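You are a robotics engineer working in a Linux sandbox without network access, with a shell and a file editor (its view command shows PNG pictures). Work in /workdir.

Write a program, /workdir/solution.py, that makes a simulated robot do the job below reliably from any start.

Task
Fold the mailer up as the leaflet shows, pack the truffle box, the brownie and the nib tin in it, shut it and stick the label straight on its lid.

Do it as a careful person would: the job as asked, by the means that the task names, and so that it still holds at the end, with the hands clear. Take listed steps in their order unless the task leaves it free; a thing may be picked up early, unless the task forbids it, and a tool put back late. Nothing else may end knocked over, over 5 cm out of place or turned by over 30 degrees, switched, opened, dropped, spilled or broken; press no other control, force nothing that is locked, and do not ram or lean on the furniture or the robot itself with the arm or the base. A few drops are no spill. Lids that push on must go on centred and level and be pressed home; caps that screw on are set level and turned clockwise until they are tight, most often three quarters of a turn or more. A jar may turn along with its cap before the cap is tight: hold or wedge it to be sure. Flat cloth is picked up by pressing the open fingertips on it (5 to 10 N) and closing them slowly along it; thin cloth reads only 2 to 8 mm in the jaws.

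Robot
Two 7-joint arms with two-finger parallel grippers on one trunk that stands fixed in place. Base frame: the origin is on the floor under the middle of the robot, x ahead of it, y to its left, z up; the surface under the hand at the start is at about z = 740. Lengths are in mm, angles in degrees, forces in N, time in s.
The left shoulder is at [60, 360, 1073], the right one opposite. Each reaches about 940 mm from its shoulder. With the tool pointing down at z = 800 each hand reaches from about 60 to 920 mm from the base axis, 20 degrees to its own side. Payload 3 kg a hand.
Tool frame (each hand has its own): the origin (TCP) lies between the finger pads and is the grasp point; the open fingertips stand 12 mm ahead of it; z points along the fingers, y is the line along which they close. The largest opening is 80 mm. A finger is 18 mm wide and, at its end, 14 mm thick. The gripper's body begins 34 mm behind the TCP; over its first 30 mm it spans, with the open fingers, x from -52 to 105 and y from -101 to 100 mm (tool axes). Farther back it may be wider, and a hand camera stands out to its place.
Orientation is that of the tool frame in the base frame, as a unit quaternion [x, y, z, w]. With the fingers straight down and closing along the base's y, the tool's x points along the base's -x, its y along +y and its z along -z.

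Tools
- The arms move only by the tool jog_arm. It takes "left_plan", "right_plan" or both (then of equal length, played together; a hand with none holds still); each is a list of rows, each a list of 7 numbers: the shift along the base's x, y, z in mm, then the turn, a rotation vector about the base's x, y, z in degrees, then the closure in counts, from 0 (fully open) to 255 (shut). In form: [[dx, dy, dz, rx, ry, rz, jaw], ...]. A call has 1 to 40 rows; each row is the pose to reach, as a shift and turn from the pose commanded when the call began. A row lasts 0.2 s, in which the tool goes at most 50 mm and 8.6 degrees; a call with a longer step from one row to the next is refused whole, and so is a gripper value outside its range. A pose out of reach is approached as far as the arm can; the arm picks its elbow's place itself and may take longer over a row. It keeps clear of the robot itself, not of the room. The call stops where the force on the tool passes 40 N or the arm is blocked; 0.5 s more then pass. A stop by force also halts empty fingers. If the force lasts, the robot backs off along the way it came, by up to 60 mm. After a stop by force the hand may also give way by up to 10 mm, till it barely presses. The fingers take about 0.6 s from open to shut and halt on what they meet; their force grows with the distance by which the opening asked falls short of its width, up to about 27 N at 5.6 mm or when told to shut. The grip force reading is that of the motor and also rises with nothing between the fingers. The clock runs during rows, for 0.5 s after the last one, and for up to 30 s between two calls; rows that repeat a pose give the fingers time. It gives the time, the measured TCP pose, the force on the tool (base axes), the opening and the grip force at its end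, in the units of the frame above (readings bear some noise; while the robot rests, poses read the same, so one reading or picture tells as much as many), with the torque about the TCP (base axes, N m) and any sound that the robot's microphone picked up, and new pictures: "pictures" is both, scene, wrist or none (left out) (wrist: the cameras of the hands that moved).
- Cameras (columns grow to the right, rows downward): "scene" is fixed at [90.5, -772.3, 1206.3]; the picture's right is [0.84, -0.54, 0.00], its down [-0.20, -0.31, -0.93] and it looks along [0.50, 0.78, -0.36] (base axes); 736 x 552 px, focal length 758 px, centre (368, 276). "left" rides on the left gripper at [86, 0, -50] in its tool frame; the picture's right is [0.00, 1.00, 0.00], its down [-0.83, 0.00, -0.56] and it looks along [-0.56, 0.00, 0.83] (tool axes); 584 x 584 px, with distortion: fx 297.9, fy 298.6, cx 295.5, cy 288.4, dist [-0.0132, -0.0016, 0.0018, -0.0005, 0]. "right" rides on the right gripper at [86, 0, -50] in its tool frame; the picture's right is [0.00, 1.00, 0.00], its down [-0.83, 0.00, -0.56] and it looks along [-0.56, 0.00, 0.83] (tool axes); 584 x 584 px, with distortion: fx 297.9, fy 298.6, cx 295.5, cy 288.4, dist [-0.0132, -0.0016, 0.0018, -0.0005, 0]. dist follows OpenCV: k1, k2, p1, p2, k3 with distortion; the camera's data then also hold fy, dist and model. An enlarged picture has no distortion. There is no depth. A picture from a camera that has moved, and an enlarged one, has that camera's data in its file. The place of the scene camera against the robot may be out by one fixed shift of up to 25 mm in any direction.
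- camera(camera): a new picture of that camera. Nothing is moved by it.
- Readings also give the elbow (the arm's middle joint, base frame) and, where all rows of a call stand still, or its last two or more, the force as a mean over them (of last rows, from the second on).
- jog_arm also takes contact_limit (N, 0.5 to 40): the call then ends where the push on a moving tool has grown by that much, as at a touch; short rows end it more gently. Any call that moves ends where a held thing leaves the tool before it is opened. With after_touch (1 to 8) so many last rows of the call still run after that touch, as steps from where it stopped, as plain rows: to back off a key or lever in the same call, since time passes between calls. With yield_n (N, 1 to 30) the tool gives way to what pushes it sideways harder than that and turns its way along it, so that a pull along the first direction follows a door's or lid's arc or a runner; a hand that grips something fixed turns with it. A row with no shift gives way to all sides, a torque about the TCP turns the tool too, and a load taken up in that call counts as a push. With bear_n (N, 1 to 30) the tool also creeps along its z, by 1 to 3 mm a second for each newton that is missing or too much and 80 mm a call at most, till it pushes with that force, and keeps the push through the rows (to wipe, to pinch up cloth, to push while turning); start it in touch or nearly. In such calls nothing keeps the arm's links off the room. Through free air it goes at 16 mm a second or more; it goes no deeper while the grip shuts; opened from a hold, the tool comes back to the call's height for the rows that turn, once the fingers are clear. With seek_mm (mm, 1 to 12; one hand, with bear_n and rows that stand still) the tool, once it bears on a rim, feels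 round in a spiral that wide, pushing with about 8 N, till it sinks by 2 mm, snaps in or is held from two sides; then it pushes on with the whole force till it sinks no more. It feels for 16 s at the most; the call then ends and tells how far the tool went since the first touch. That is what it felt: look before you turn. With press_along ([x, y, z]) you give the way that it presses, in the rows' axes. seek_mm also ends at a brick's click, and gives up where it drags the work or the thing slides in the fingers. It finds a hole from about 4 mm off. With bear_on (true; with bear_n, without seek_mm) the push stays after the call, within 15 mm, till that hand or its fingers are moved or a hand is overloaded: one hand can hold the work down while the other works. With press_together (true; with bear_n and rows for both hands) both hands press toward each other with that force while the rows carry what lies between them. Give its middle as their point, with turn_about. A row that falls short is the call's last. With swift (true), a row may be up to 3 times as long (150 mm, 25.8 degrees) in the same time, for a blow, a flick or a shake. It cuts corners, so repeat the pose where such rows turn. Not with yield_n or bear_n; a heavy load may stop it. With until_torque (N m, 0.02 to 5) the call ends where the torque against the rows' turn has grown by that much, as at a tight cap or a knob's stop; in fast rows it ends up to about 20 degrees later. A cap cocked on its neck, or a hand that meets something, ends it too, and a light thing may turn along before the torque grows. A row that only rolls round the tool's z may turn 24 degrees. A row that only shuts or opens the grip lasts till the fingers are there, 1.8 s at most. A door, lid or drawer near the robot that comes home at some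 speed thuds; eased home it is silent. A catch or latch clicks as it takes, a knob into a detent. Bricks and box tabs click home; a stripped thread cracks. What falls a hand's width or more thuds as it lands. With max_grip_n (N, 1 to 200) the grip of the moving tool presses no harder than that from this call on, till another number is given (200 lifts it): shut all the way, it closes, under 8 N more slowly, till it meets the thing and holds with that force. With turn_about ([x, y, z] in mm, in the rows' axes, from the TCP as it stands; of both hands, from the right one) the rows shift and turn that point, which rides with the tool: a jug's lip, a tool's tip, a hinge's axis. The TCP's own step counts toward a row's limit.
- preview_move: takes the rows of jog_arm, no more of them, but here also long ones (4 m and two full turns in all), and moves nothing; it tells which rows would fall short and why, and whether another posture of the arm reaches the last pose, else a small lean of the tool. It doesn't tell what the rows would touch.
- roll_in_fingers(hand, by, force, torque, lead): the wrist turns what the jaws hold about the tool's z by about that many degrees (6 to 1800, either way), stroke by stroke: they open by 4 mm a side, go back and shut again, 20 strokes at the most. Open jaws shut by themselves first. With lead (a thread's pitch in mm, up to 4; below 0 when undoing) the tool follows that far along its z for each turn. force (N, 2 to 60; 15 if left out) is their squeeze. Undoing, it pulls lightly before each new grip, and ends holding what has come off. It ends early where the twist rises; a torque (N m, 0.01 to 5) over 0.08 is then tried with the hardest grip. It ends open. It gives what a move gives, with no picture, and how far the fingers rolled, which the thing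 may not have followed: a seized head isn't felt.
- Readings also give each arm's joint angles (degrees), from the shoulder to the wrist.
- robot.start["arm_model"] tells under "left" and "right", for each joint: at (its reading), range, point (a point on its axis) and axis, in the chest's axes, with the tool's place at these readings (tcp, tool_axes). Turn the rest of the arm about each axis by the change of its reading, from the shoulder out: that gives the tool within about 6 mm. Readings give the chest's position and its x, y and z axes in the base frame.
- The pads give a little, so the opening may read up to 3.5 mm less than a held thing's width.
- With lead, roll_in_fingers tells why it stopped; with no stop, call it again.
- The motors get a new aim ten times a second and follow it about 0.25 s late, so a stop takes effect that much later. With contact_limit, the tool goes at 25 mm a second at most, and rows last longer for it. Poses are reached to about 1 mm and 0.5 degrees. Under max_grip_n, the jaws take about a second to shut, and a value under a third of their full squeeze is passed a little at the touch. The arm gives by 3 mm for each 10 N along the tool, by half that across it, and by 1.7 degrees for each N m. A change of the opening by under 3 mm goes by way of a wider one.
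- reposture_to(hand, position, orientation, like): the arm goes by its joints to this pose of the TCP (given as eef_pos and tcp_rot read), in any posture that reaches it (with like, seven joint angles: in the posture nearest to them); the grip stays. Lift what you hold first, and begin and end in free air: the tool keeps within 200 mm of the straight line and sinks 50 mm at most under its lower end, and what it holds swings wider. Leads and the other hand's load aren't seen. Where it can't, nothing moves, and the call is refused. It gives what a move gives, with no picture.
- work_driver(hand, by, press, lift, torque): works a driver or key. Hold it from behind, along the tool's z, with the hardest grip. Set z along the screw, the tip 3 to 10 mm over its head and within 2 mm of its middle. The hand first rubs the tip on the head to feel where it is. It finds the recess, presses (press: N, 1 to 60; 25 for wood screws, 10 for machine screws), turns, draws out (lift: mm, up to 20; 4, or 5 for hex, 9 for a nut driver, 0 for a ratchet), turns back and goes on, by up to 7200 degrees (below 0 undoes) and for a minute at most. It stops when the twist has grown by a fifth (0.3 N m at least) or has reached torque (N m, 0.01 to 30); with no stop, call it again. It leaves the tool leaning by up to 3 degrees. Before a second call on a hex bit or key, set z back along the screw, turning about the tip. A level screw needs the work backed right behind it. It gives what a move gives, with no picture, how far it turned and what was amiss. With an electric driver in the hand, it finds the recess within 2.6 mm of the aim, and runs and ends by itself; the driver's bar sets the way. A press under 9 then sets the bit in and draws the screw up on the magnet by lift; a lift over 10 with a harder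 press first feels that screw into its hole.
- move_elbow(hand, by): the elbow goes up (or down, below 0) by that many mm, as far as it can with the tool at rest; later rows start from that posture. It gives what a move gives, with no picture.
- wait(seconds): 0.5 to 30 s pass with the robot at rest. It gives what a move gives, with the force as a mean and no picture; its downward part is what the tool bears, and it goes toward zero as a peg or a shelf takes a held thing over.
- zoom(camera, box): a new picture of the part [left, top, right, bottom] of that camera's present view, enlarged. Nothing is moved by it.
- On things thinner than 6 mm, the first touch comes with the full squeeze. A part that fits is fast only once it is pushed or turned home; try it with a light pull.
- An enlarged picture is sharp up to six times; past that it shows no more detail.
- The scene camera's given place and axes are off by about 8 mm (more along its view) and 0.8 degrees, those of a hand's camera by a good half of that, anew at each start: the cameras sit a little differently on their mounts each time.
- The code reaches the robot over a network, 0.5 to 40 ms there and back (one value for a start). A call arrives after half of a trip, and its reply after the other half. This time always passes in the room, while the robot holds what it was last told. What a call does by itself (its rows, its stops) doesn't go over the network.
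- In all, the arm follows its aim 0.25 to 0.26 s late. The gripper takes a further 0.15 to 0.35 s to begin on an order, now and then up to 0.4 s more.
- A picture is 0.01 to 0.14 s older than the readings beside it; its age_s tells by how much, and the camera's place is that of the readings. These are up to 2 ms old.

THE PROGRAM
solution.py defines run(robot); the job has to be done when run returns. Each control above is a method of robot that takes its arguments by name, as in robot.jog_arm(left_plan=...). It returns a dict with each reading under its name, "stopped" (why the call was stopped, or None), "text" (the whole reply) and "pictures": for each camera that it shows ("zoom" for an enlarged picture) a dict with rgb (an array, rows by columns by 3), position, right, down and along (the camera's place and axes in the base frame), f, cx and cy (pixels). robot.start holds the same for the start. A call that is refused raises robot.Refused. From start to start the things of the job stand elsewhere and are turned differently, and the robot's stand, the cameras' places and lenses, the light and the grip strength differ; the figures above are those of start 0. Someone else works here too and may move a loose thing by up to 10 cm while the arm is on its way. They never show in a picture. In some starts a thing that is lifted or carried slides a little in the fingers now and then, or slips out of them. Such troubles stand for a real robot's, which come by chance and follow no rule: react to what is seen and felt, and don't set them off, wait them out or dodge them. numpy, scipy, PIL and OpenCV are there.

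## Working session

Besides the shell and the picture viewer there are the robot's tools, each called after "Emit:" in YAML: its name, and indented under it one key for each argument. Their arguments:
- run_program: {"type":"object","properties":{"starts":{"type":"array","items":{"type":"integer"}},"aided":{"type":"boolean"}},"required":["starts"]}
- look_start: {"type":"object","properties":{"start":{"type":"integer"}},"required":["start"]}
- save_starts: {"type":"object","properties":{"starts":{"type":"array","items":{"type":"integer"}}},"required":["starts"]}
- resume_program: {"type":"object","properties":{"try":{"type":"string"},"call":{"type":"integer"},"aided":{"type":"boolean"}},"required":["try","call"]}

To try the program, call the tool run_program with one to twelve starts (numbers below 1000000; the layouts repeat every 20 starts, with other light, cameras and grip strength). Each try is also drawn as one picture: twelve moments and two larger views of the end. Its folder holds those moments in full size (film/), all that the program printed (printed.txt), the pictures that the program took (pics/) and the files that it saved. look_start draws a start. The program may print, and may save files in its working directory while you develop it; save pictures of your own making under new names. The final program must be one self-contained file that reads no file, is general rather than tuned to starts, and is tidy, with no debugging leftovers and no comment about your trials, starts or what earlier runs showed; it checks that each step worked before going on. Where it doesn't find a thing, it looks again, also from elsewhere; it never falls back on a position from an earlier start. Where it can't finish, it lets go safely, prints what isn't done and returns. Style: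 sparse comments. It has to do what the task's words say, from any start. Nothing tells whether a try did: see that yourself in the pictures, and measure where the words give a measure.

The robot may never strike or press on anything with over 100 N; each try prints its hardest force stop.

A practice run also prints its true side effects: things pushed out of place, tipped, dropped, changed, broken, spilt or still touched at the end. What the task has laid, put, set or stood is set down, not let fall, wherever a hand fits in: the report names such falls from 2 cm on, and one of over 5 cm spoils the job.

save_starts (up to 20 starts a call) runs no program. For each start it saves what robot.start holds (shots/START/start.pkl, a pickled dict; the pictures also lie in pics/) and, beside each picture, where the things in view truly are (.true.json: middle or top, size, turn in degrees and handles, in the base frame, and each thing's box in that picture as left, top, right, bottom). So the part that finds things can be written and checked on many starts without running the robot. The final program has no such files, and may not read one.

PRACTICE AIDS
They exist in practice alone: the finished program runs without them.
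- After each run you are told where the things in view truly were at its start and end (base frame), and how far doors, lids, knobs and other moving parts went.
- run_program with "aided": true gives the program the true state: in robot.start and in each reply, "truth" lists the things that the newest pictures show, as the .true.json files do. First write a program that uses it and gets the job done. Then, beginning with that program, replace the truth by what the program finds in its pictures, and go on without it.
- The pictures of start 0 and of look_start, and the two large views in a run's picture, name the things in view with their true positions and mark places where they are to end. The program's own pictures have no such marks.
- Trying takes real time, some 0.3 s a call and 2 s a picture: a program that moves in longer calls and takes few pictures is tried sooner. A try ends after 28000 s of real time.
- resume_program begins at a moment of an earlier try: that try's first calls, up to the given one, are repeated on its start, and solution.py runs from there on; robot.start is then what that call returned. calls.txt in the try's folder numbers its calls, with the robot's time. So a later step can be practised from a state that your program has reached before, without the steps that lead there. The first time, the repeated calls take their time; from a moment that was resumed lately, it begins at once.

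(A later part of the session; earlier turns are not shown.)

```bash
cd /workdir; ls; cat dev/lib0.py
```

```text
L
__pycache__
dev
pics
runs
shots
solution.py
start0
import numpy as np, json, pickle, time
from scipy.spatial.transform import Rotation as Rot
np.set_printoptions(precision=1, suppress=True, linewidth=200)
DOWN = np.diag([-1., 1., -1.])
def rx(a): return Rot.from_euler('x', a, degrees=True).as_matrix()
def ry(a): return Rot.from_euler('y', a, degrees=True).as_matrix()
def rz(a): return Rot.from_euler('z', a, degrees=True).as_matrix()
def rotvec(M): return np.degrees(Rot.from_matrix(M).as_rotvec())
def rotmat(v): return Rot.from_rotvec(np.radians(v)).as_matrix()
def V(*a): return np.array(a, float)
def jaw_of(w): return float(np.clip(255 * (1 - w / 80.), 0, 255))

SIDE = {'left': 1, 'right': -1}
OTHER = {'left': 'right', 'right': 'left'}
def split(R, h):
    """lean (rotation vector) and roll of a tool, the roll within that wrist's range"""
    axis = np.cross(V(0, 0, -1), R[:, 2]); n = np.linalg.norm(axis)
    lean = axis / max(n, 1e-9) * np.degrees(np.arctan2(n, -R[2, 2]))
    Q = rotmat(lean).T @ R @ DOWN; s = SIDE[h]
    return np.r_[lean, s * ((s * np.degrees(np.arctan2(Q[1, 0], Q[0, 0])) + 245) % 360 - 245)]
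def join(o): return rotmat(o[:3]) @ rz(o[3]) @ DOWN
class Fail(Exception): pass
class Bot:
    def __init__(s, robot):
        s.robot = robot; s.cmd = {}; s.jaw = {}; s.n = 0
        s.take(robot.start, False)
        for h in ('left', 'right'):
            s.cmd[h] = s.pose(h)
            w = s.r[h + '_grip_width']
            s.jaw[h] = 255 if w < 6 else 0 if w > 78 else jaw_of(w)
    def take(s, r, count=True):
        s.n += count
        if 'left_eef_pos' in r: s.r = r
        if r.get('truth'): s.truth = {t['name']: t for t in r['truth']}
        return r
    def pose(s, h): return V(*s.r[h + '_eef_pos']), Rot.from_quat(s.r[h + '_tcp_rot']).as_matrix()
    def force(s, h): return V(*s.r[h + '_contact_force'])
    def sync(s, h): s.cmd[h] = s.pose(h)
    def call(s, name, **k):
        r = s.take(getattr(s.robot, name)(**k))
        if r.get('stopped'): print(f'  !![{s.n}]', r['stopped'][:95])
        if 'blocked' in (r.get('stopped') or ''): print(s.r['left_joint angles'], s.r['right_joint angles']); raise Fail('blocked')
        for l in r['text'].split('\n'):
            if 'sound' in l or 'hear' in l: print(f'  ~~[{s.n}]', l)
        return r
    def play(s, paths, **kw):
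        """paths: hand -> list of (p, R, jaw), one a row"""
        n = max(len(p) for p in paths.values())
        paths = {h: p + [p[-1]] * (n - len(p)) for h, p in paths.items()}
        pics = kw.pop('pictures', None)
        for i in range(0, n, 40):
            a = dict(kw)
            if pics and i + 40 >= n: a['pictures'] = pics
            for h, path in paths.items():
                p0, R0 = s.cmd[h]
                a[h + '_plan'] = [[*map(float, p - p0), *map(float, rotvec(R @ R0.T)), int(round(j))] for p, R, j in path[i:i + 40]]
            r = s.call('jog_arm', **a)
            for h, path in paths.items():
                p, R, j = path[min(i + 39, n - 1)]
                s.jaw[h] = j
                short = np.linalg.norm(s.pose(h)[0] - p) > 9 or np.linalg.norm(rotvec(s.pose(h)[1] @ R.T)) > 5
                if short and not r['stopped'] and 'bear_n' not in kw: print(f'  !![{s.n}] short', h, p, s.pose(h)[0] - p, rotvec(s.pose(h)[1] @ R.T), s.force(h), s.r[h + '_joint angles'])
                if np.linalg.norm(s.pose(h)[0] - p) > 25 and not r['stopped'] and 'bear_n' not in kw: raise Fail('short')
                s.cmd[h] = s.pose(h) if r['stopped'] or short or 'bear_n' in kw else (p, R)
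            if r['stopped']: break
        return r
    def line(s, h, way, step=40., turn=7., start=None):
        p0, R0, j0 = start or (*s.cmd[h], s.jaw[h]); out = []
        for w in way:
            p = p0 if w[0] is None else V(*w[0]); R = R0 if len(w) < 2 or w[1] is None else w[1]
            j = j0 if len(w) < 3 or w[2] is None else w[2]
            st = w[3] if len(w) > 3 else step
            o0 = split(R0, h); v = split(R, h) - o0
            n = max(1, int(np.ceil(max(np.linalg.norm(p - p0) / st, np.linalg.norm(v) * 1.15 / turn) - 1e-6)))
            out += [(p0 + (p - p0) * k / n, join(o0 + v * k / n), j) for k in range(1, n + 1)]
            p0, R0, j0 = p, R, j
        return out
    def go(s, h, *way, step=40., turn=7., hold=0, **kw):
        rows = s.line(h, way, step, turn)
        return s.play({h: rows + [rows[-1]] * hold}, **kw)
    def go2(s, ways, step=40., turn=7., hold=0, **kw):
        P = {h: s.line(h, w, step, turn) for h, w in ways.items()}
        return s.play({h: r + [r[-1]] * hold for h, r in P.items()}, **kw)
    def show(s, tag='', hands=('left', 'right')):
        t = f"[{s.n}] {tag} t={s.r['clock']:.1f}"
        for h in hands:
            p, R = s.pose(h)
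            t += f" | {h[0]} e={p - s.cmd[h][0]} F={s.force(h)} w={s.r[h + '_grip_width']}"
        print(t)
    def angles(s):
        ab = lambda n: ''.join(w[0] if w in ('left', 'right', 'front', 'back') else w[:4].title() for w in n.split()[1:])
        print('    ', ' '.join(f"{ab(n)}={t['now']:.0f}" for n, t in sorted(s.truth.items()) if 'now' in t and abs(t['now']) > 1.4), *[(*map(int, t['centre']), int(t['yaw']), t['tilt']) for n, t in s.truth.items() if n == 'mailer'])
    def fix(s, h, p=None, R=None, n=2):
        for _ in range(n):
            q, Q = s.pose(h)
            p = s.cmd[h][0] if p is None else p; R = s.cmd[h][1] if R is None else R
            if np.linalg.norm(q - p) < .6: break
            s.sync(h); s.go(h, (p, R), hold=1)
        s.sync(h)
class Frame:
    def __init__(s, c, yaw): s.c = V(c[0], c[1], 740); s.R = rz(yaw); s.yaw = yaw
    def __call__(s, u, v, z): return s.c + s.R @ V(u, v, z)
    def inv(s, p): return s.R.T @ (p - s.c)
def true_frame(b):
    m = b.truth['mailer']; return Frame(m['centre'], m['yaw'] + 90)
_log = open('log.txt', 'w')
import builtins
def print(*a): builtins.print(*[round(float(x), 2) if isinstance(x, (float, np.floating)) else x for x in a], file=_log, flush=True)
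def preview(b, tg):
    a = {}
    for h, (p, R) in tg.items():
        p0, R0 = b.cmd[h]
        a[h + '_plan'] = [[*map(float, p - p0), *map(float, rotvec(R @ R0.T)), int(b.jaw[h])]]
    return b.call('preview_move', **a)
TIP = 12.3
def corners(R, w=0.):
    return np.array([R @ V(x, y * (w / 2 + 14), TIP) for x in (-8.8, 8.8) for y in (-1, 1)])
def on_table(p, R, w=0., z=0.):
    """TCP over p such that the lowest corner is z above the table"""
    return V(p[0], p[1], 740 + z - corners(R, w)[:, 2].min())
class Hinge:
    def __init__(s, H, e0, n0): s.H, s.e0, s.n0 = H, e0, n0
    def e(s, a): a = np.radians(a); return s.e0 * np.cos(a) + s.n0 * np.sin(a)
    def n(s, a): return s.e(a + 90)
    def at(s, a, r): return s.H + r * s.e(a)
    def push(s, a, r, R, w=0.):
        n = s.n(a); c = corners(R, w) - TIP * R[:, 2]
        return s.at(a, r) - n * (1.5 + (c @ n).max()) - TIP * R[:, 2]
ZZ = V(0, 0, 1)
def snap(b, cam='scene'): b.call('camera', camera=cam)
def locate(b):
    if 'mailer' not in b.truth: snap(b)
    return true_frame(b)
def place(b, h, p, R, tol=.3, n=3):
    """nudge the command until the measured pose is p"""
    for _ in range(n):
        e = p - b.pose(h)[0]
        if abs(e[2]) < tol and np.linalg.norm(e) < 4 * tol: break
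        b.sync(h); b.go(h, (p, R), hold=1)
    b.sync(h)
def bear(b, h, f, d, rows=3, **k): return b.go(h, (None,), hold=rows - 1, bear_n=f, press_along=list(map(float, d)), **k)
def hold(b, h, p, R, w=80., f=20, z=3):
    q = on_table(p, R, w, z)
    b.go(h, (q + 40 * ZZ, R, jaw_of(w)), (q + 4 * ZZ, None, None, 20))
    bear(b, h, 4, -ZZ, 5)
    if f > 12: bear(b, h, 11, -ZZ, 2)
    bear(b, h, f, -ZZ, 4, bear_on=True); b.show('hold', [h])
def holding(b, h): return b.force(h)[2] > 12
def let_go(b, h, up=50):
    b.sync(h); b.go(h, (b.cmd[h][0] + up * ZZ,), step=25, hold=1); b.sync(h)
def side_hold(b, h, M):
    s = 1 if h == 'left' else -1; R = M.R @ rz(-90 * s) @ DOWN
    b.go(h, (M(0, 200 * s, 130), R, jaw_of(66)))
    hold(b, h, M(0, 200 * s, 0), R, 66)
def lift(b, h, hinge, r, R, w, steps, gap=5., a0=0, z=.6):
    """friction lift of a flat panel by its edge; the edge point is hinge.at(0, r)"""
    inward = -hinge.e0; c = corners(R, w)
    low = c[c[:, 2] < c[:, 2].min() + .5]; low = low[low @ inward > (low @ inward).max() - .5].mean(0)
    q = hinge.at(0, r + gap) - low; q[2] = 740 + z - low[2]; j = jaw_of(w)
    b.go(h, (q + 30 * ZZ, R, j), (q + 2.5 * ZZ, None, None, 15))
    place(b, h, q, R)
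    r1 = bear(b, h, min(4, steps[0][1]), inward, 6)
    if r1['stopped'] or (b.pose(h)[0] - q) @ inward > gap + 8: return False
    for f in np.arange(7.5, steps[0][1] + 1, 3.5):
        if bear(b, h, min(f, steps[0][1]), inward, 2)['stopped']: return False
    out = []
    for a, push in steps:
        p = b.cmd[h][0]; d = hinge.at(a, r) - hinge.at(a0, r)
        r1 = b.play({h: [(p + d * k, R, j) for k in (.5, 1, 1)]}, bear_n=push, press_along=list(-hinge.e((a + a0) / 2))); a0 = a
        f = b.force(h); creep = float((p + d - b.pose(h)[0]) @ hinge.e(a)); out.append((a, round(float(f @ hinge.e(a)), 1), round(creep, 1)))
        ok = not r1['stopped'] and (out[-1][1] > push / 2 or creep < 7)
        if not ok: break
    print('lift', ok, out); b.angles()
    return ok
def arc(b, h, hinge, a0, a1, r, R, w=0., da=8, **kw):
    f = lambda x, a: x(a) if callable(x) else x
    A = np.linspace(a0, a1, int(np.ceil(abs(a1 - a0) / da)) + 1)
    return b.go(h, *[(hinge.push(a, f(r, a), f(R, a), w), f(R, a), jaw_of(w)) for a in A], **kw)
```

```bash
cd /workdir; cat dev/steps.py; cat dev/e6.py; ls dev runs
```

```text
def lift_front(b, h, M, push=7):
    U, W, Z = M.R.T; w = 39; half = w / 2 + 14; j = jaw_of(w)
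    def pose(o, ua, za, ub, zb, lean=0):
        R = M.R @ rz(-np.degrees((ua - ub) / 2 / half)) @ rx(np.degrees((za - zb) / 2 / half)) @ ry(-lean) @ DOWN
        return o + U * (ua + ub) / 2 + Z * (za + zb) / 2 - R @ V(-8.8, 0, TIP), R, j
    start = (0, 0, -3.5, 0)
    q, R, _ = pose(M(-121.5, 0, .4), *start)
    b.go(h, (q + 30 * ZZ, R, j), (q + 2.5 * ZZ, None, None, 15)); place(b, h, q, R)
    r = bear(b, h, 4, U, 6)
    if r['stopped'] or (b.pose(h)[0] - q) @ U > 13 or bear(b, h, push, U, 2)['stopped']: return False
    both = lambda a, lean: (60 * (1 - np.cos(np.radians(a))) + 7 * np.sin(np.radians(lean)), 60 * np.sin(np.radians(a)) - 7) * 2 + (lean,)
    last = start; out = []
    for rows in ([(0, 3.5, -3, 0), (.4, 7, -3, 0), (.4, 7, .4, 0), (-3, 7, .4, 0)], [(-1.5, 7, 1.6, 7), both(20, 6)], [both(26, 13), both(32, 20)], [both(40, 24), both(48, 28)]):
        o = b.cmd[h][0] - pose(0, *last)[0]; last = rows[-1]
        r = b.play({h: [pose(o, *k) for k in rows + rows[-1:]]}, bear_n=push, press_along=list(U))
        out.append(list(np.round(M.R.T @ b.force(h), 1)[[0, 2]].tolist()) + [b.truth.get('mailer front wall', {}).get('now')])
        ok = not r['stopped'] and -b.force(h) @ U > 1.5
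        if not ok: break
    print('lift', ok, out); b.angles()
    return ok
def front_wall(b):
    M = locate(b); U, W, Z = M.R.T
    h = 'left' if U[1] < -.15 else 'right'; o = OTHER[h]; s = SIDE[h]
    RH = M.R @ rz(180) @ DOWN
    b.go2({o: [(M(15, 0, 120), RH, 0)], h: [(M(-150, 0, 200) + V(0, 220 * s, 0), M.R @ DOWN, 130)]})
    hold(b, o, M(15, 0, 0), RH, f=24)
    b.go(h, (M(-150, 0, 70) + V(0, 200 * s, 0),), (M(-140, 0, 70),))
    for _ in range(5):
        M = locate(b)
        if not holding(b, o): hold(b, o, M(15, 0, 0), RH, f=24)
        if lift_front(b, h, M): break
        b.go(h, (M(-140, 0, 60),)); b.sync(h)
    else: raise Fail('front')
    R = M.R @ ry(-28) @ DOWN; F = Hinge(M(-56.5, 0, 1.5), -U, Z)
    arc(b, h, F, 55, 62, 46, R, 39); b.angles()
    b.go(h, (M(-140, 0, 22),), step=20); b.angles()
    let_go(b, o, 60)
    RH = M.R @ ry(48) @ DOWN
    b.go(o, (M(45, 0, 110), M.R @ rz(90 * s) @ DOWN), (M(45, 0, 90), RH)); M = locate(b); U, W, Z = M.R.T
    hold(b, o, M(35, 0, 0), RH); F = Hinge(M(-56.5, 0, 1.5), -U, Z)
    b.go(h, (M(-118, 0, 21),), (M(-105, 0, 28),), step=8)
    arc(b, h, F, 55, 130, 46, R, 39)
    arc(b, h, F, 130, 148, 46, R, 39, da=4, hold=2); b.show('148', [h]); b.angles()
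    arc(b, h, F, 140, 65, 46, R, 39)
    b.go(h, (M(-130, 0, 100),), (M(-130, 0, 160) + V(0, 200 * s, 0),)); b.angles()
    let_go(b, o, 100)
def park(b, *hands):
    b.go2({h: [(V(430, 260 * SIDE[h], 980), DOWN, 0)] for h in hands}, hold=1)
def carry(b, h, T):
    M = locate(b); s = SIDE[h]; Q = rz(-90 * s) @ DOWN
    b.go(h, (M(-59, 0, 130), M.R @ Q, jaw_of(56)), (M(-59, 0, 42),), (M(-56.5, 0, 42), None, 255, 2), hold=3); b.show('pinched', [h])
    b.go(h, (M(-56.5, 0, 45),), (T(-56.5, 0, 45), T.R @ Q), (T(-56.5, 0, 42),), step=15, turn=4, hold=1)
    b.go(h, (None, None, jaw_of(40)), hold=2); b.go(h, (T(-56.5, 0, 130),)); b.angles()
def back_wall(b):
    M = locate(b); U, W, Z = M.R.T
    RL = M.R @ ry(-15) @ DOWN
    RW = M.R @ rz(-24) @ rx(22) @ rz(90) @ DOWN
    b.go('right', (M(100, -220, 200), RW, 255))
    b.go('left', (M(-15, 35, 140), RL))
    hold(b, 'left', M(-15, 35, 0), RL); b.angles()
    for _ in range(5):
        M = locate(b); B = Hinge(M(56.5, -103, 1.5), U, Z)
        if not holding(b, 'left'): hold(b, 'left', M(-15, 35, 0), RL)
        ok = lift(b, 'right', B, 158, RW, 0, [(4, 8), (9, 8), (15, 7), (22, 6), (29, 5), (35, 5)])
        b.go('right', (b.cmd['right'][0] + 15 * ZZ * (not ok),), (M(245, -112, 70),), step=15); b.angles(); b.sync('right')
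        if ok and lift(b, 'right', B, 158, RW, 0, [(12, 5), (20, 5), (29, 4), (38, 4), (48, 4), (58, 4)], a0=6, z=2, gap=7): break
    else: raise Fail('lid')
    M = locate(b); U, W, Z = M.R.T
    B = Hinge(M(56.5, -110, 1.5), U, Z)
    Rf = lambda a: M.R @ rz(np.interp(a, [58, 85], [-24, 0])) @ rx(np.interp(a, [58, 85], [22, 28])) @ rz(90) @ DOWN
    rr = lambda a: np.interp(a, [58, 90], [147, 138])
    arc(b, 'right', B, 64, 114, rr, Rf, da=5, hold=1); b.show('114'); b.angles()
    arc(b, 'right', B, 110, 50, 138, Rf(90))
    b.go('right', (B.push(50, 138, Rf(90)) - 70 * W,)); b.angles()
    b.go('right', (M(100, -220, 200),))
    b.sync('left'); b.go('left', (M(-15, 35, 110),), (M(-40, 220, 160),), step=25); b.sync('left')
def ear(b, h, M, end):
    """end: +1 back, -1 front"""
    s = SIDE[h]; R = M.R @ rx(-65 * s) @ rz(90 * s) @ DOWN; w = 36
    def T(d, v, w=w): return M(end * (56.5 - d + w / 2 + 7), v * s, 30) - R @ V(0, 0, TIP), R, jaw_of(w)
    p = T(-22, 185)[0]
    b.go(h, (p + 50 * ZZ, R, jaw_of(w)), (p,), T(-22, 128))
    b.go(h, T(0, 128), T(14, 122), T(24, 108), T(26, 95), T(25, 76), step=8, hold=1); b.show('ear in', [h]); b.angles()
    b.go(h, (*T(11, 76, 5)[:2], 255, 3), hold=2); b.show('ear flat', [h]); b.angles()
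    b.go(h, (*T(25, 76), 4), hold=1)
    b.go(h, T(25, 150), T(0, 185), step=15); b.angles()
def side_wall(b, h, M):
    s = SIDE[h]; U, W, Z = M.R.T; R = M.R @ DOWN; w = 48; u = -4
    T = lambda v, z, j=jaw_of(w): (M(u, (v + 38) * s, z + TIP), R, j)
    A = Hinge(M(u, 98 * s, 1.5), s * W, Z)
    b.go(h, (M(-30, 220 * s, 110),), T(235, 90))
    for _ in range(4):
        b.go(h, T(235, 60))
        lift(b, h, A, 128, R, w, [(a, 3) for a in (6, 14, 24, 36)], z=.4)
        b.go(h, T(240, 50), step=15); b.angles(); b.sync(h)
        if lift(b, h, A, 128, R, w, [(a, 2.5) for a in (20, 32, 44, 56)], a0=10, z=3, gap=3): break
    else: raise Fail('flap')
    edge = lambda a: (99.5 + 128 * np.cos(np.radians(a)), 128 * np.sin(np.radians(a)) - 18)
    b.go(h, *[T(*edge(a)) for a in (64, 73, 82, 90)], step=12); b.show('up', [h]); snap(b); b.angles()
    roll = lambda g: (98.5 - 48 * np.sin(np.radians(g)), 66 + 45 * np.cos(np.radians(g)))
    b.go(h, *[T(*roll(g)) for g in range(15, 91, 15)], step=12); b.show('over'); b.angles()
    b.go(h, T(43, 50), T(43, 22), step=8); b.show('down'); b.angles()
    for o in (34, 22, 12, 0):
        b.go(h, (M(u, (min(104, 98 + o / 2) - o / 2 if o > 12 else 94.7) * s, 22 + TIP), R, jaw_of(o)), hold=2); b.show(f'shut {o}', [h]); b.angles()
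    b.go(h, (None, None, jaw_of(24)), hold=3); b.show('open', [h]); b.angles()
    b.go(h, (M(u, 95 * s, 120),), (M(-20, 220 * s, 150),), pictures='both'); b.angles()
def pinch_front(b, h, M, press=13):
    s = SIDE[h]; R = M.R @ rx(-15 * s) @ rz(-90 * s) @ DOWN
    b.go(h, (M(-66, 75 * s, 130), R, jaw_of(56)), (M(-66, 55 * s, 47),), (M(-56.5, 55 * s, 47), R, 255, 2), hold=3)
    
    if b.r[h + '_grip_width'] < 1: raise Fail('no wall')
    bear(b, h, 5, -ZZ, 3); bear(b, h, press, -ZZ, 4, bear_on=True); b.show('pinch', [h]); b.angles()
def tcp_for(P, R, y=0.): return P - R @ V(0, y, TIP)
def back_ear(b, h, M):
    s = SIDE[h]; U, W, Z = M.R.T
    R = M.R @ rx(-60 * s) @ rz(90 * s) @ DOWN
    T = lambda u, v, z: (tcp_for(M(u, v * s, z), R), R, 255)
    b.go(h, T(0, 180, 45), T(115, 180, 26), T(115, 130, 24)); b.show('behind', [h]); b.angles()
    b.go(h, T(75, 130, 24), T(55, 124, 30), T(40, 114, 35), step=10, hold=1); b.show('back ear 1', [h]); b.angles()
    b.go(h, T(50, 150, 35), T(45, 200, 60), step=15); b.angles()
    R = M.R @ DOWN; w = 48
    T = lambda u, v, z: (M(u, (v + 38) * s, z + TIP), R, jaw_of(w))
    b.go(h, T(45, 175, 80), T(45, 152, 24))
    b.go(h, T(45, 140, 24), T(40, 125, 28), T(35, 105, 32), T(33, 85, 32), T(40, 68, 30), T(50, 62, 26), step=8, hold=1); b.show('back ear 2', [h]); b.angles()
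    b.go(h, T(33, 90, 32), T(33, 150, 40), step=15); b.angles()
def run(robot):
    b = Bot(robot)
    try:
        front_wall(b); park(b, 'left', 'right')
        print('=== front done', b.n)
        M = locate(b); carry(b, 'right', Frame((M(50, 0, 0)[0] - 50, M.c[1]), 0))
        back_wall(b)
        print('=== walls done', b.n)
        pinch_front(b, 'right', locate(b))
        ear(b, 'left', locate(b), -1); back_ear(b, 'left', locate(b))
        print('=== ears done', b.n)
        side_wall(b, 'left', locate(b))
    except Fail as e: print('FAIL', e)
dev:
e1.py
e2.py
e3.py
e4.py
e5.py
e6.py
e7.py
kin.py
lay.py
lib0.py
man.py
mont.py
steps.py

runs:
002_start0
003_start0
004_start19
005_start19
006_start19
007_start19
008_start19
009_start19
010_start19
011_start19
012_start19
013_start19
014_start19
015_start19
016_start19
017_start19
018_start19
019_start19
020_start19
021_start19
022_start19
023_start19
024_start19
025_start19
026_start19
027_start19
028_start19
028_start39
029_start19
030_start19
031_start15
031_start19
031_start3
```

View /tmp/leaf.png

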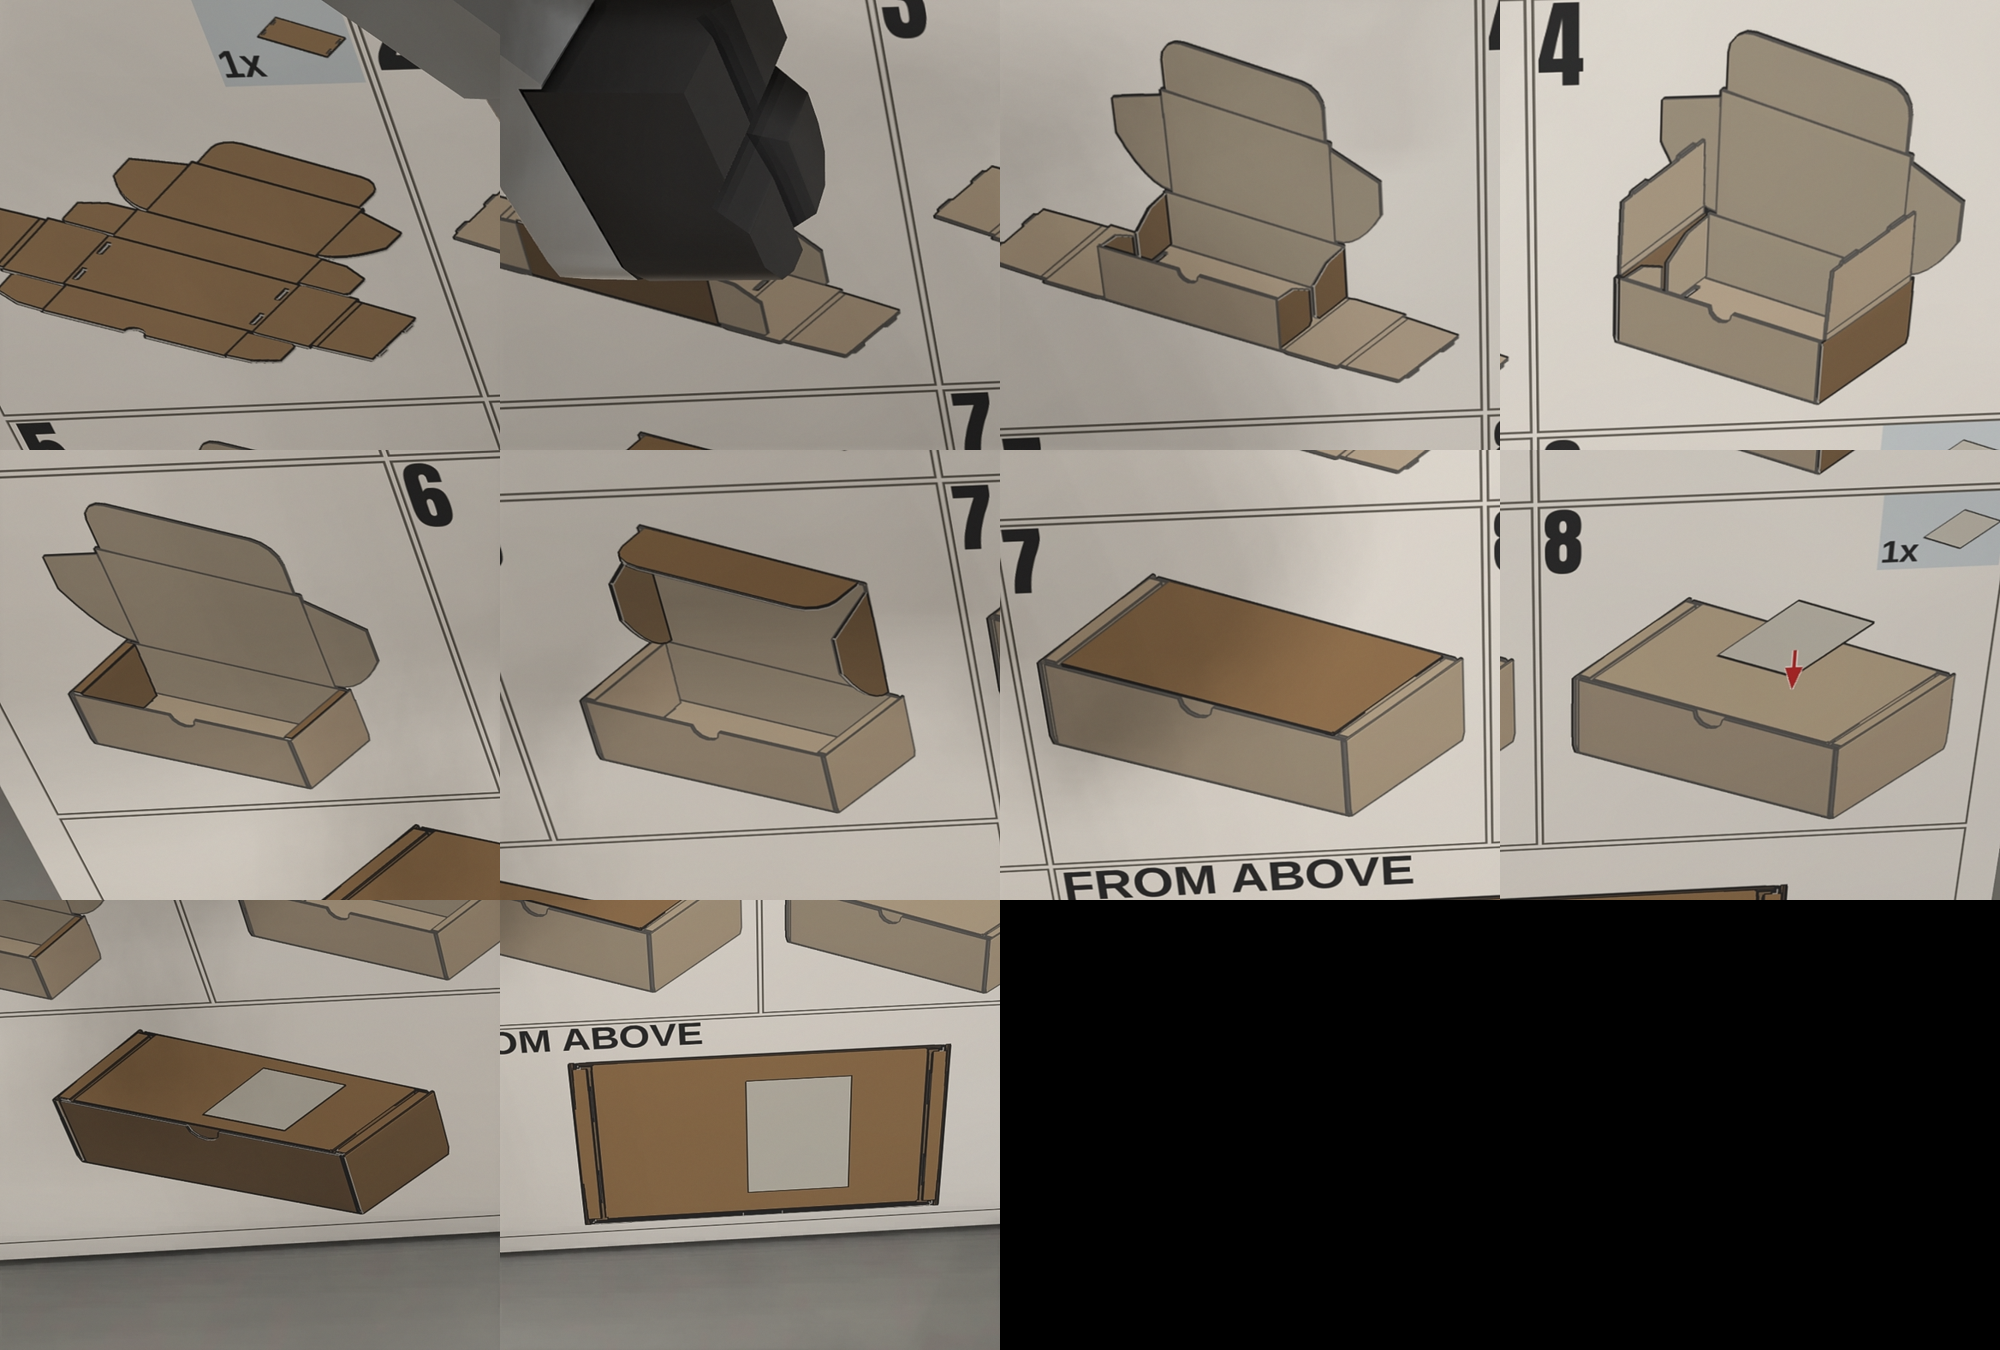

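```bash
cd /workdir; ls runs/029_start19 runs/030_start19; cat runs/030_start19/log.txt | cut -c1-170 | head -40; echo; cat runs/028_start39/log.txt | cut -c1-170 | head -40; cat dev/e5.py | head -40
```

```text
runs/029_start19:
calls.txt
film
film.png
log.txt
pics
printed.txt
solution.py

runs/030_start19:
calls.txt
film
film.png
log.txt
pics
printed.txt
solution.py
      (508, 10, 741, -96, 0)
[6] pinch t=111.3 | r e=[0. 0. 0.] F=[ 1.  -0.2  1.2] w=0.1
      (508, 10, 741, -96, 0)
[8] ear in t=119.5 | l e=[ 0.1  1.  -1. ] F=[-0.3 -0.5  0.1] w=36.4
      (508, 10, 742, -96, 0)
[9] ear flat t=120.6 | l e=[ 0.5  0.6 -1.9] F=[-0.6  0.5 -0.9] w=0.0
      (508, 10, 742, -96, 0)
      (508, 10, 742, -96, 0)
[12] behind t=126.3 | l e=[-0.8  1.6 -0.2] F=[-0.6  0.8 -0.5] w=0.0
      (508, 10, 742, -96, 0)
[13] back ear 1 t=128.8 | l e=[ 0.5  0.7 -0.6] F=[-0.1 -0.4 -0.1] w=0.0
      (508, 10, 742, -96, 0)
      (508, 10, 742, -96, 0)
[16] back ear 2 t=139.2 | l e=[-0.7  1.2 -0.9] F=[ 0.  -0.8  0.2] w=47.5
      (508, 10, 742, -96, 0)
      (508, 10, 742, -96, 0)
=== ears done 17
[22] edge t=147.4 | l e=[0. 0. 0.] F=[0.3 2.1 0.3] w=47.3
lift False [(5, 2.6, 0.5), (11, 4.4, 0.7), (18, 3.0, 1.8), (26, 1.7, 0.8), (35, 2.9, 0.4), (45, 1.3, 1.1)]
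     lInneWall=13 lOuteWall=33 lWallTop=14 (508, 10, 742, -96, 0)
[32] edge t=158.8 | l e=[0. 0. 0.] F=[0.1 4.2 0. ] w=47.1
lift False [(5, 0.5, 0.4)]
     lOuteWall=11 (508, 10, 742, -96, 0)
[39] edge t=166.4 | l e=[0. 0. 0.] F=[0.6 2.9 0.7] w=47.1
lift False [(5, -0.2, 0.1)]
     lOuteWall=12 (509, 10, 742, -96, 0)
[44] edge t=172.3 | l e=[0. 0. 0.] F=[0.6 4.2 0.7] w=46.9
lift False [(5, 0.5, 1.1)]
     lOuteWall=12 (509, 10, 742, -96, 0)
FAIL flap

[5] hold t=7.7 | l p=[539.    7.6 757.3] e=[0. 0. 0.] er=[0. 0. 0.] F=[-5.1  2.8 20. ] w=80.2
[11] edge t=15.7 | r p=[377.6  24.9 753. ] e=[0. 0. 0.] er=[0. 0. 0.] F=[-4.9  0.9  0.1] w=39.3
  !![13] stopped in row 2 (left hand): the force on the tool passed its limit at 40 N (the readings are from after the stop); the commanded pose is now the measured one
[18] hold t=23.4 | l p=[542.8   7.8 757.2] e=[0. 0. 0.] er=[0. 0. 0.] F=[-4.6  3.3 20. ] w=80.2
[22] edge t=28.1 | r p=[380.6  24.9 752.8] e=[0. 0. 0.] er=[0. 0. 0.] F=[-3.  -0.1  0.8] w=39.2
  !![24] stopped in row 2 (left hand): the force on the tool passed its limit at 40 N (the readings are from after the stop); the commanded pose is now the measured one
[29] hold t=36.0 | l p=[546.4   6.6 757.4] e=[0. 0. 0.] er=[0. 0. 0.] F=[-4.5  2.6 20.8] w=80.2
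[32] edge t=39.8 | r p=[383.4  23.3 752.7] e=[0. 0. 0.] er=[0. 0. 0.] F=[-2.9  0.1  0.7] w=39.2
lift False [(8, 9.8, 2.4), (17, 8.5, 4.0), (27, 11.5, 4.3), (38, -0.3, 0.4)]
     {'front wall': 4.6} [([514.0, 10.0, 741.0], -96.0, 0)]
[42] edge t=50.9 | r p=[388.2  23.2 752.6] e=[0. 0. 0.] er=[0. 0. 0.] F=[-3.2 -0.2  0.2] w=39.4
lift True [(8, 8.4, 1.1), (17, 8.1, 3.2), (27, 11.3, 4.2), (38, 8.6, 3.3), (52, 8.5, 2.7)]
     {'front wall': 57.3} [([514.0, 10.0, 741.0], -96.0, 0)]
  !![51] short left [550.5   5.8 807.6] [ -5.    2.2 -10.2] [-0.1  0.4  0. ] [0.2 0.1 0.3] clock: 61.6
[55] hold t=68.3 | l p=[486.3  46.2 757.4] e=[0. 0. 0.] er=[0. 0. 0.] F=[-3.4  4.3 19.3] w=80.2
[61] edge t=77.4 | r p=[ 729.1 -119.6  756.1] e=[0. 0. 0.] er=[0. 0. 0.] F=[ 3.9 -0.4  0.4] w=0.0
lift True [(4, 6.8, 0.3), (9, 6.2, 1.4), (15, 5.7, 1.9), (22, 5.7, 1.5), (29, 4.2, 1.1), (35, 3.8, 1.4)]
     {'right lid wing': 9.2, 'front wall': 25.0, 'back wall': 26.6, 'lid': 13.2} [([513.0, 9.0, 741.0], -97.0, 0)]
     {'front wall': 25.0, 'right lid wing': 0.7, 'back wall': 5.4, 'lid': -1.9} [([513.0, 9.0, 741.0], -97.0, 0)]
[73] edge t=91.5 | r p=[ 729.3 -119.3  757.2] e=[0. 0. 0.] er=[0. 0. 0.] F=[-1.  -0.3  0. ] w=0.0
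lift True [(12, 4.1, 0.1), (20, 5.3, 0.1), (29, 4.5, 1.1), (38, 3.6, 1.8), (48, 4.1, 1.5), (58, 3.8, 1.3)]
     {'right lid wing': 8.8, 'front wall': 25.0, 'back wall': 48.3, 'lid': 13.1} [([513.0, 9.0, 741.0], -97.0, 0)]
[80] 126 t=101.8 | l p=[485.7  44.8 757.3] e=[-0.6 -1.4 -0.1] er=[ 0.  -0.1 -0.7] F=[-3.2  1.  18.7] w=80.2 | r p=[ 489.2 -103.7  871.9] e=[-0.5  0.2 -1.1] er=[-0.1  0.  
     {'right lid wing': 19.2, 'front wall': 25.0, 'back wall': 120.0, 'lid': 0.7, 'tuck flap': -9.5} [([512.0, 8.0, 741.0], -97.0, 0)]
     {'right lid wing': 0.8, 'front wall': 25.0, 'back wall': 50.6, 'lid': 1.1, 'tuck flap': -1.3} [([512.0, 8.0, 741.0], -97.0, 0)]
[88] hold t=117.0 | l p=[536.9 207.1 755.1] e=[0. 0. 0.] er=[0. 0. 0.] F=[-6.7  2.  20.8] w=66.1
     {'right lid wing': 4.0, 'back wall': 52.0} [([512.0, 9.0, 742.0], -97.0, 0)]
[90] in t=125.5 | r p=[408.3  52.7 766.7] e=[-3.1  1.1 -1.3] er=[ 0.4  0.  -0.1] F=[-5.6 -1.7  3.6] w=38.2
     {'front wall': 35.7, 'back wall': 51.9} [([517.0, 9.0, 742.0], -96.0, 0)]
[91] 130 t=128.3 | r p=[477.5  44.8 788.1] e=[-2.   1.6 -2.6] er=[ 0.2  0.3 -0. ] F=[-5.1 -0.5 -1.7] w=38.6
     {'left inner wall': 0.7, 'left wall top': 0.7, 'front wall': 121.3, 'left outer wall': -0.9, 'back wall': 52.0} [([524.0, 8.0, 744.0], -95.0, 0)]
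[92] 155 t=130.2 | r p=[490.6  44.2 777. ] e=[-3.8  2.8  3.4] er=[ 0.9 -0.2  0.1] F=[-8.8 -1.1 11.3] w=38.4
     {'front wall': 140.6, 'left front ear': -6.4, 'back wall': 51.9, 'right front ear': -6.4} [([525.0, 8.0, 741.0], -94.0, 0)]
     {'left inner wall': 0.5, 'left front ear': -1.0, 'right front ear': -1.0, 'front wall': 72.6} [([525.0, 8.0, 742.0], -94.0, 0)]
  !![97] short left [539.4 206.4 875. ] [ -3.8   0.9 -10.1] [-0.  -0.2 -0.3] [-0.1 -0.8  0.3] clock: 137.1
=== walls done 97
[100] pinch t=145.4 | r p=[463.5 -41.2 784.2] e=[0. 0. 0.] er=[0. 0. 0.] F=[-0.4  1.2 13.1] w=2.6
     {'front wall': 89.8, 'right front ear': -1.0, 'left front ear': -1.0, 'back wall': 50.3} [([524.0, 8.0, 741.0], -94.0, 0)]
  !![101] stopped in row 18 (left hand): the arm was blocked (forearm on something outside); the commanded pose is now the measured one
  !![102] stopped in row 2 (left hand): the arm was blocked; the commanded pose is now the measured one
def run(robot):
    b = Bot(robot)
    b.go2({'left': [([500, 200, 950],)], 'right': [([420, -330, 960],)]})
    M = locate(b)
    hold(b, 'left', M(0, 0, 0), M.R @ DOWN, f=6)
    for f, st_, d, yaw, be in ((10, 2, V(20, 0, 0), 0, 1), (15, 1, V(0, -15, 0), 0, 1), (6, 1, V(0, 15, 0), 0, 1), (10, 4, V(0, -20, 0), 0, 1), (10, 2, V(0, 0, 0), 12, 1), (10, 2, V(10, 10, 0), -6, 0)):
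        bear(b, 'left', f, -ZZ); p, R = b.cmd['left']; M0 = locate(b)
        kw = dict(bear_n=f, press_along=[0, 0, -1]) if be else {}
        b.go('left', (p + d, rz(yaw) @ R), step=st_, turn=st_, **kw); M1 = locate(b)
        print('drag', f, st_, d, yaw, '->', M1.c - M0.c, M1.yaw - M0.yaw, b.pose('left')[0] - p, b.force('left'))
    let_go(b, 'left')
    M = locate(b); U, W, Z = M.R.T
    RL = M.R @ ry(48) @ DOWN; RR = M.R @ DOWN
    b.go2({'left': [(M(35, 0, 120), RL, 0)], 'right': [(M(-135, -220, 200), RR, 130)]})
    hold(b, 'left', M(35, 0, 0), RL)
    b.go('right', (M(-135, -200, 70), RR, 130), (M(-135, 0, 70),))
    for _ in range(5):
        M = locate(b)
        if not holding(b, 'left'): hold(b, 'left', M(35, 0, 0), RL)
        if lift(b, 'right', Hinge(M(-56.5, 0, 1.5), -U, Z), 60, RR, 39, [(a, 11) for a in (8, 17, 27, 38, 52)], z=.4): break
        b.go('right', (M(-140, 0, 60),)); b.sync('right')
    M = locate(b)
    R = M.R @ ry(-28) @ DOWN; F = Hinge(M(-56.5, 0, 1.5), -U, Z)
    b.go('right', (M(-150, 0, 70), R), (M(-140, 0, 20),), (M(-122, 0, 20), None, None, 8), (M(-105, 0, 28), None, None, 8))
    def st(tag):
        b.call('wait', seconds=1)
        f = V(*b.r['right_mean force']); t = b.truth['mailer front wall']['now']
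        print(tag, t, 'M', -f @ F.n(t) * .046, 'N', f @ F.e(t), b.truth.get('mailer right front ear', {}).get('now'))
    arc(b, 'right', F, 55, 120, 46, R, 39); st('120')
    for a in (128, 134, 140, 146, 130, 115, 100, 85, 60, 85, 100, 115, 130):
        b.go('right', (F.push(a, 46, R, 39),), step=5); st(f'at {a}')
    for k in range(2):
        arc(b, 'right', F, 130, 146, 46, R, 39); st('fold'); arc(b, 'right', F, 140, 60, 46, R, 39); st('rest'); arc(b, 'right', F, 60, 130, 46, R, 39)
    arc(b, 'right', F, 130, 146, 46, R, 39); st('fold'); b.call('wait', seconds=30); st('dwell')
    arc(b, 'right', F, 140, 60, 46, R, 39); st('rest')
    R = M.R @ ry(-20) @ DOWN
    b.go('right', (M(-100, 0, 90), R), (M(-55, 0, 90),), (M(-50, 0, 60),))
    for u in (-60, -68, -76, -84, -50):
        b.go('right', (M(u, 0, 58),), step=6); st(f'out {u}')
```

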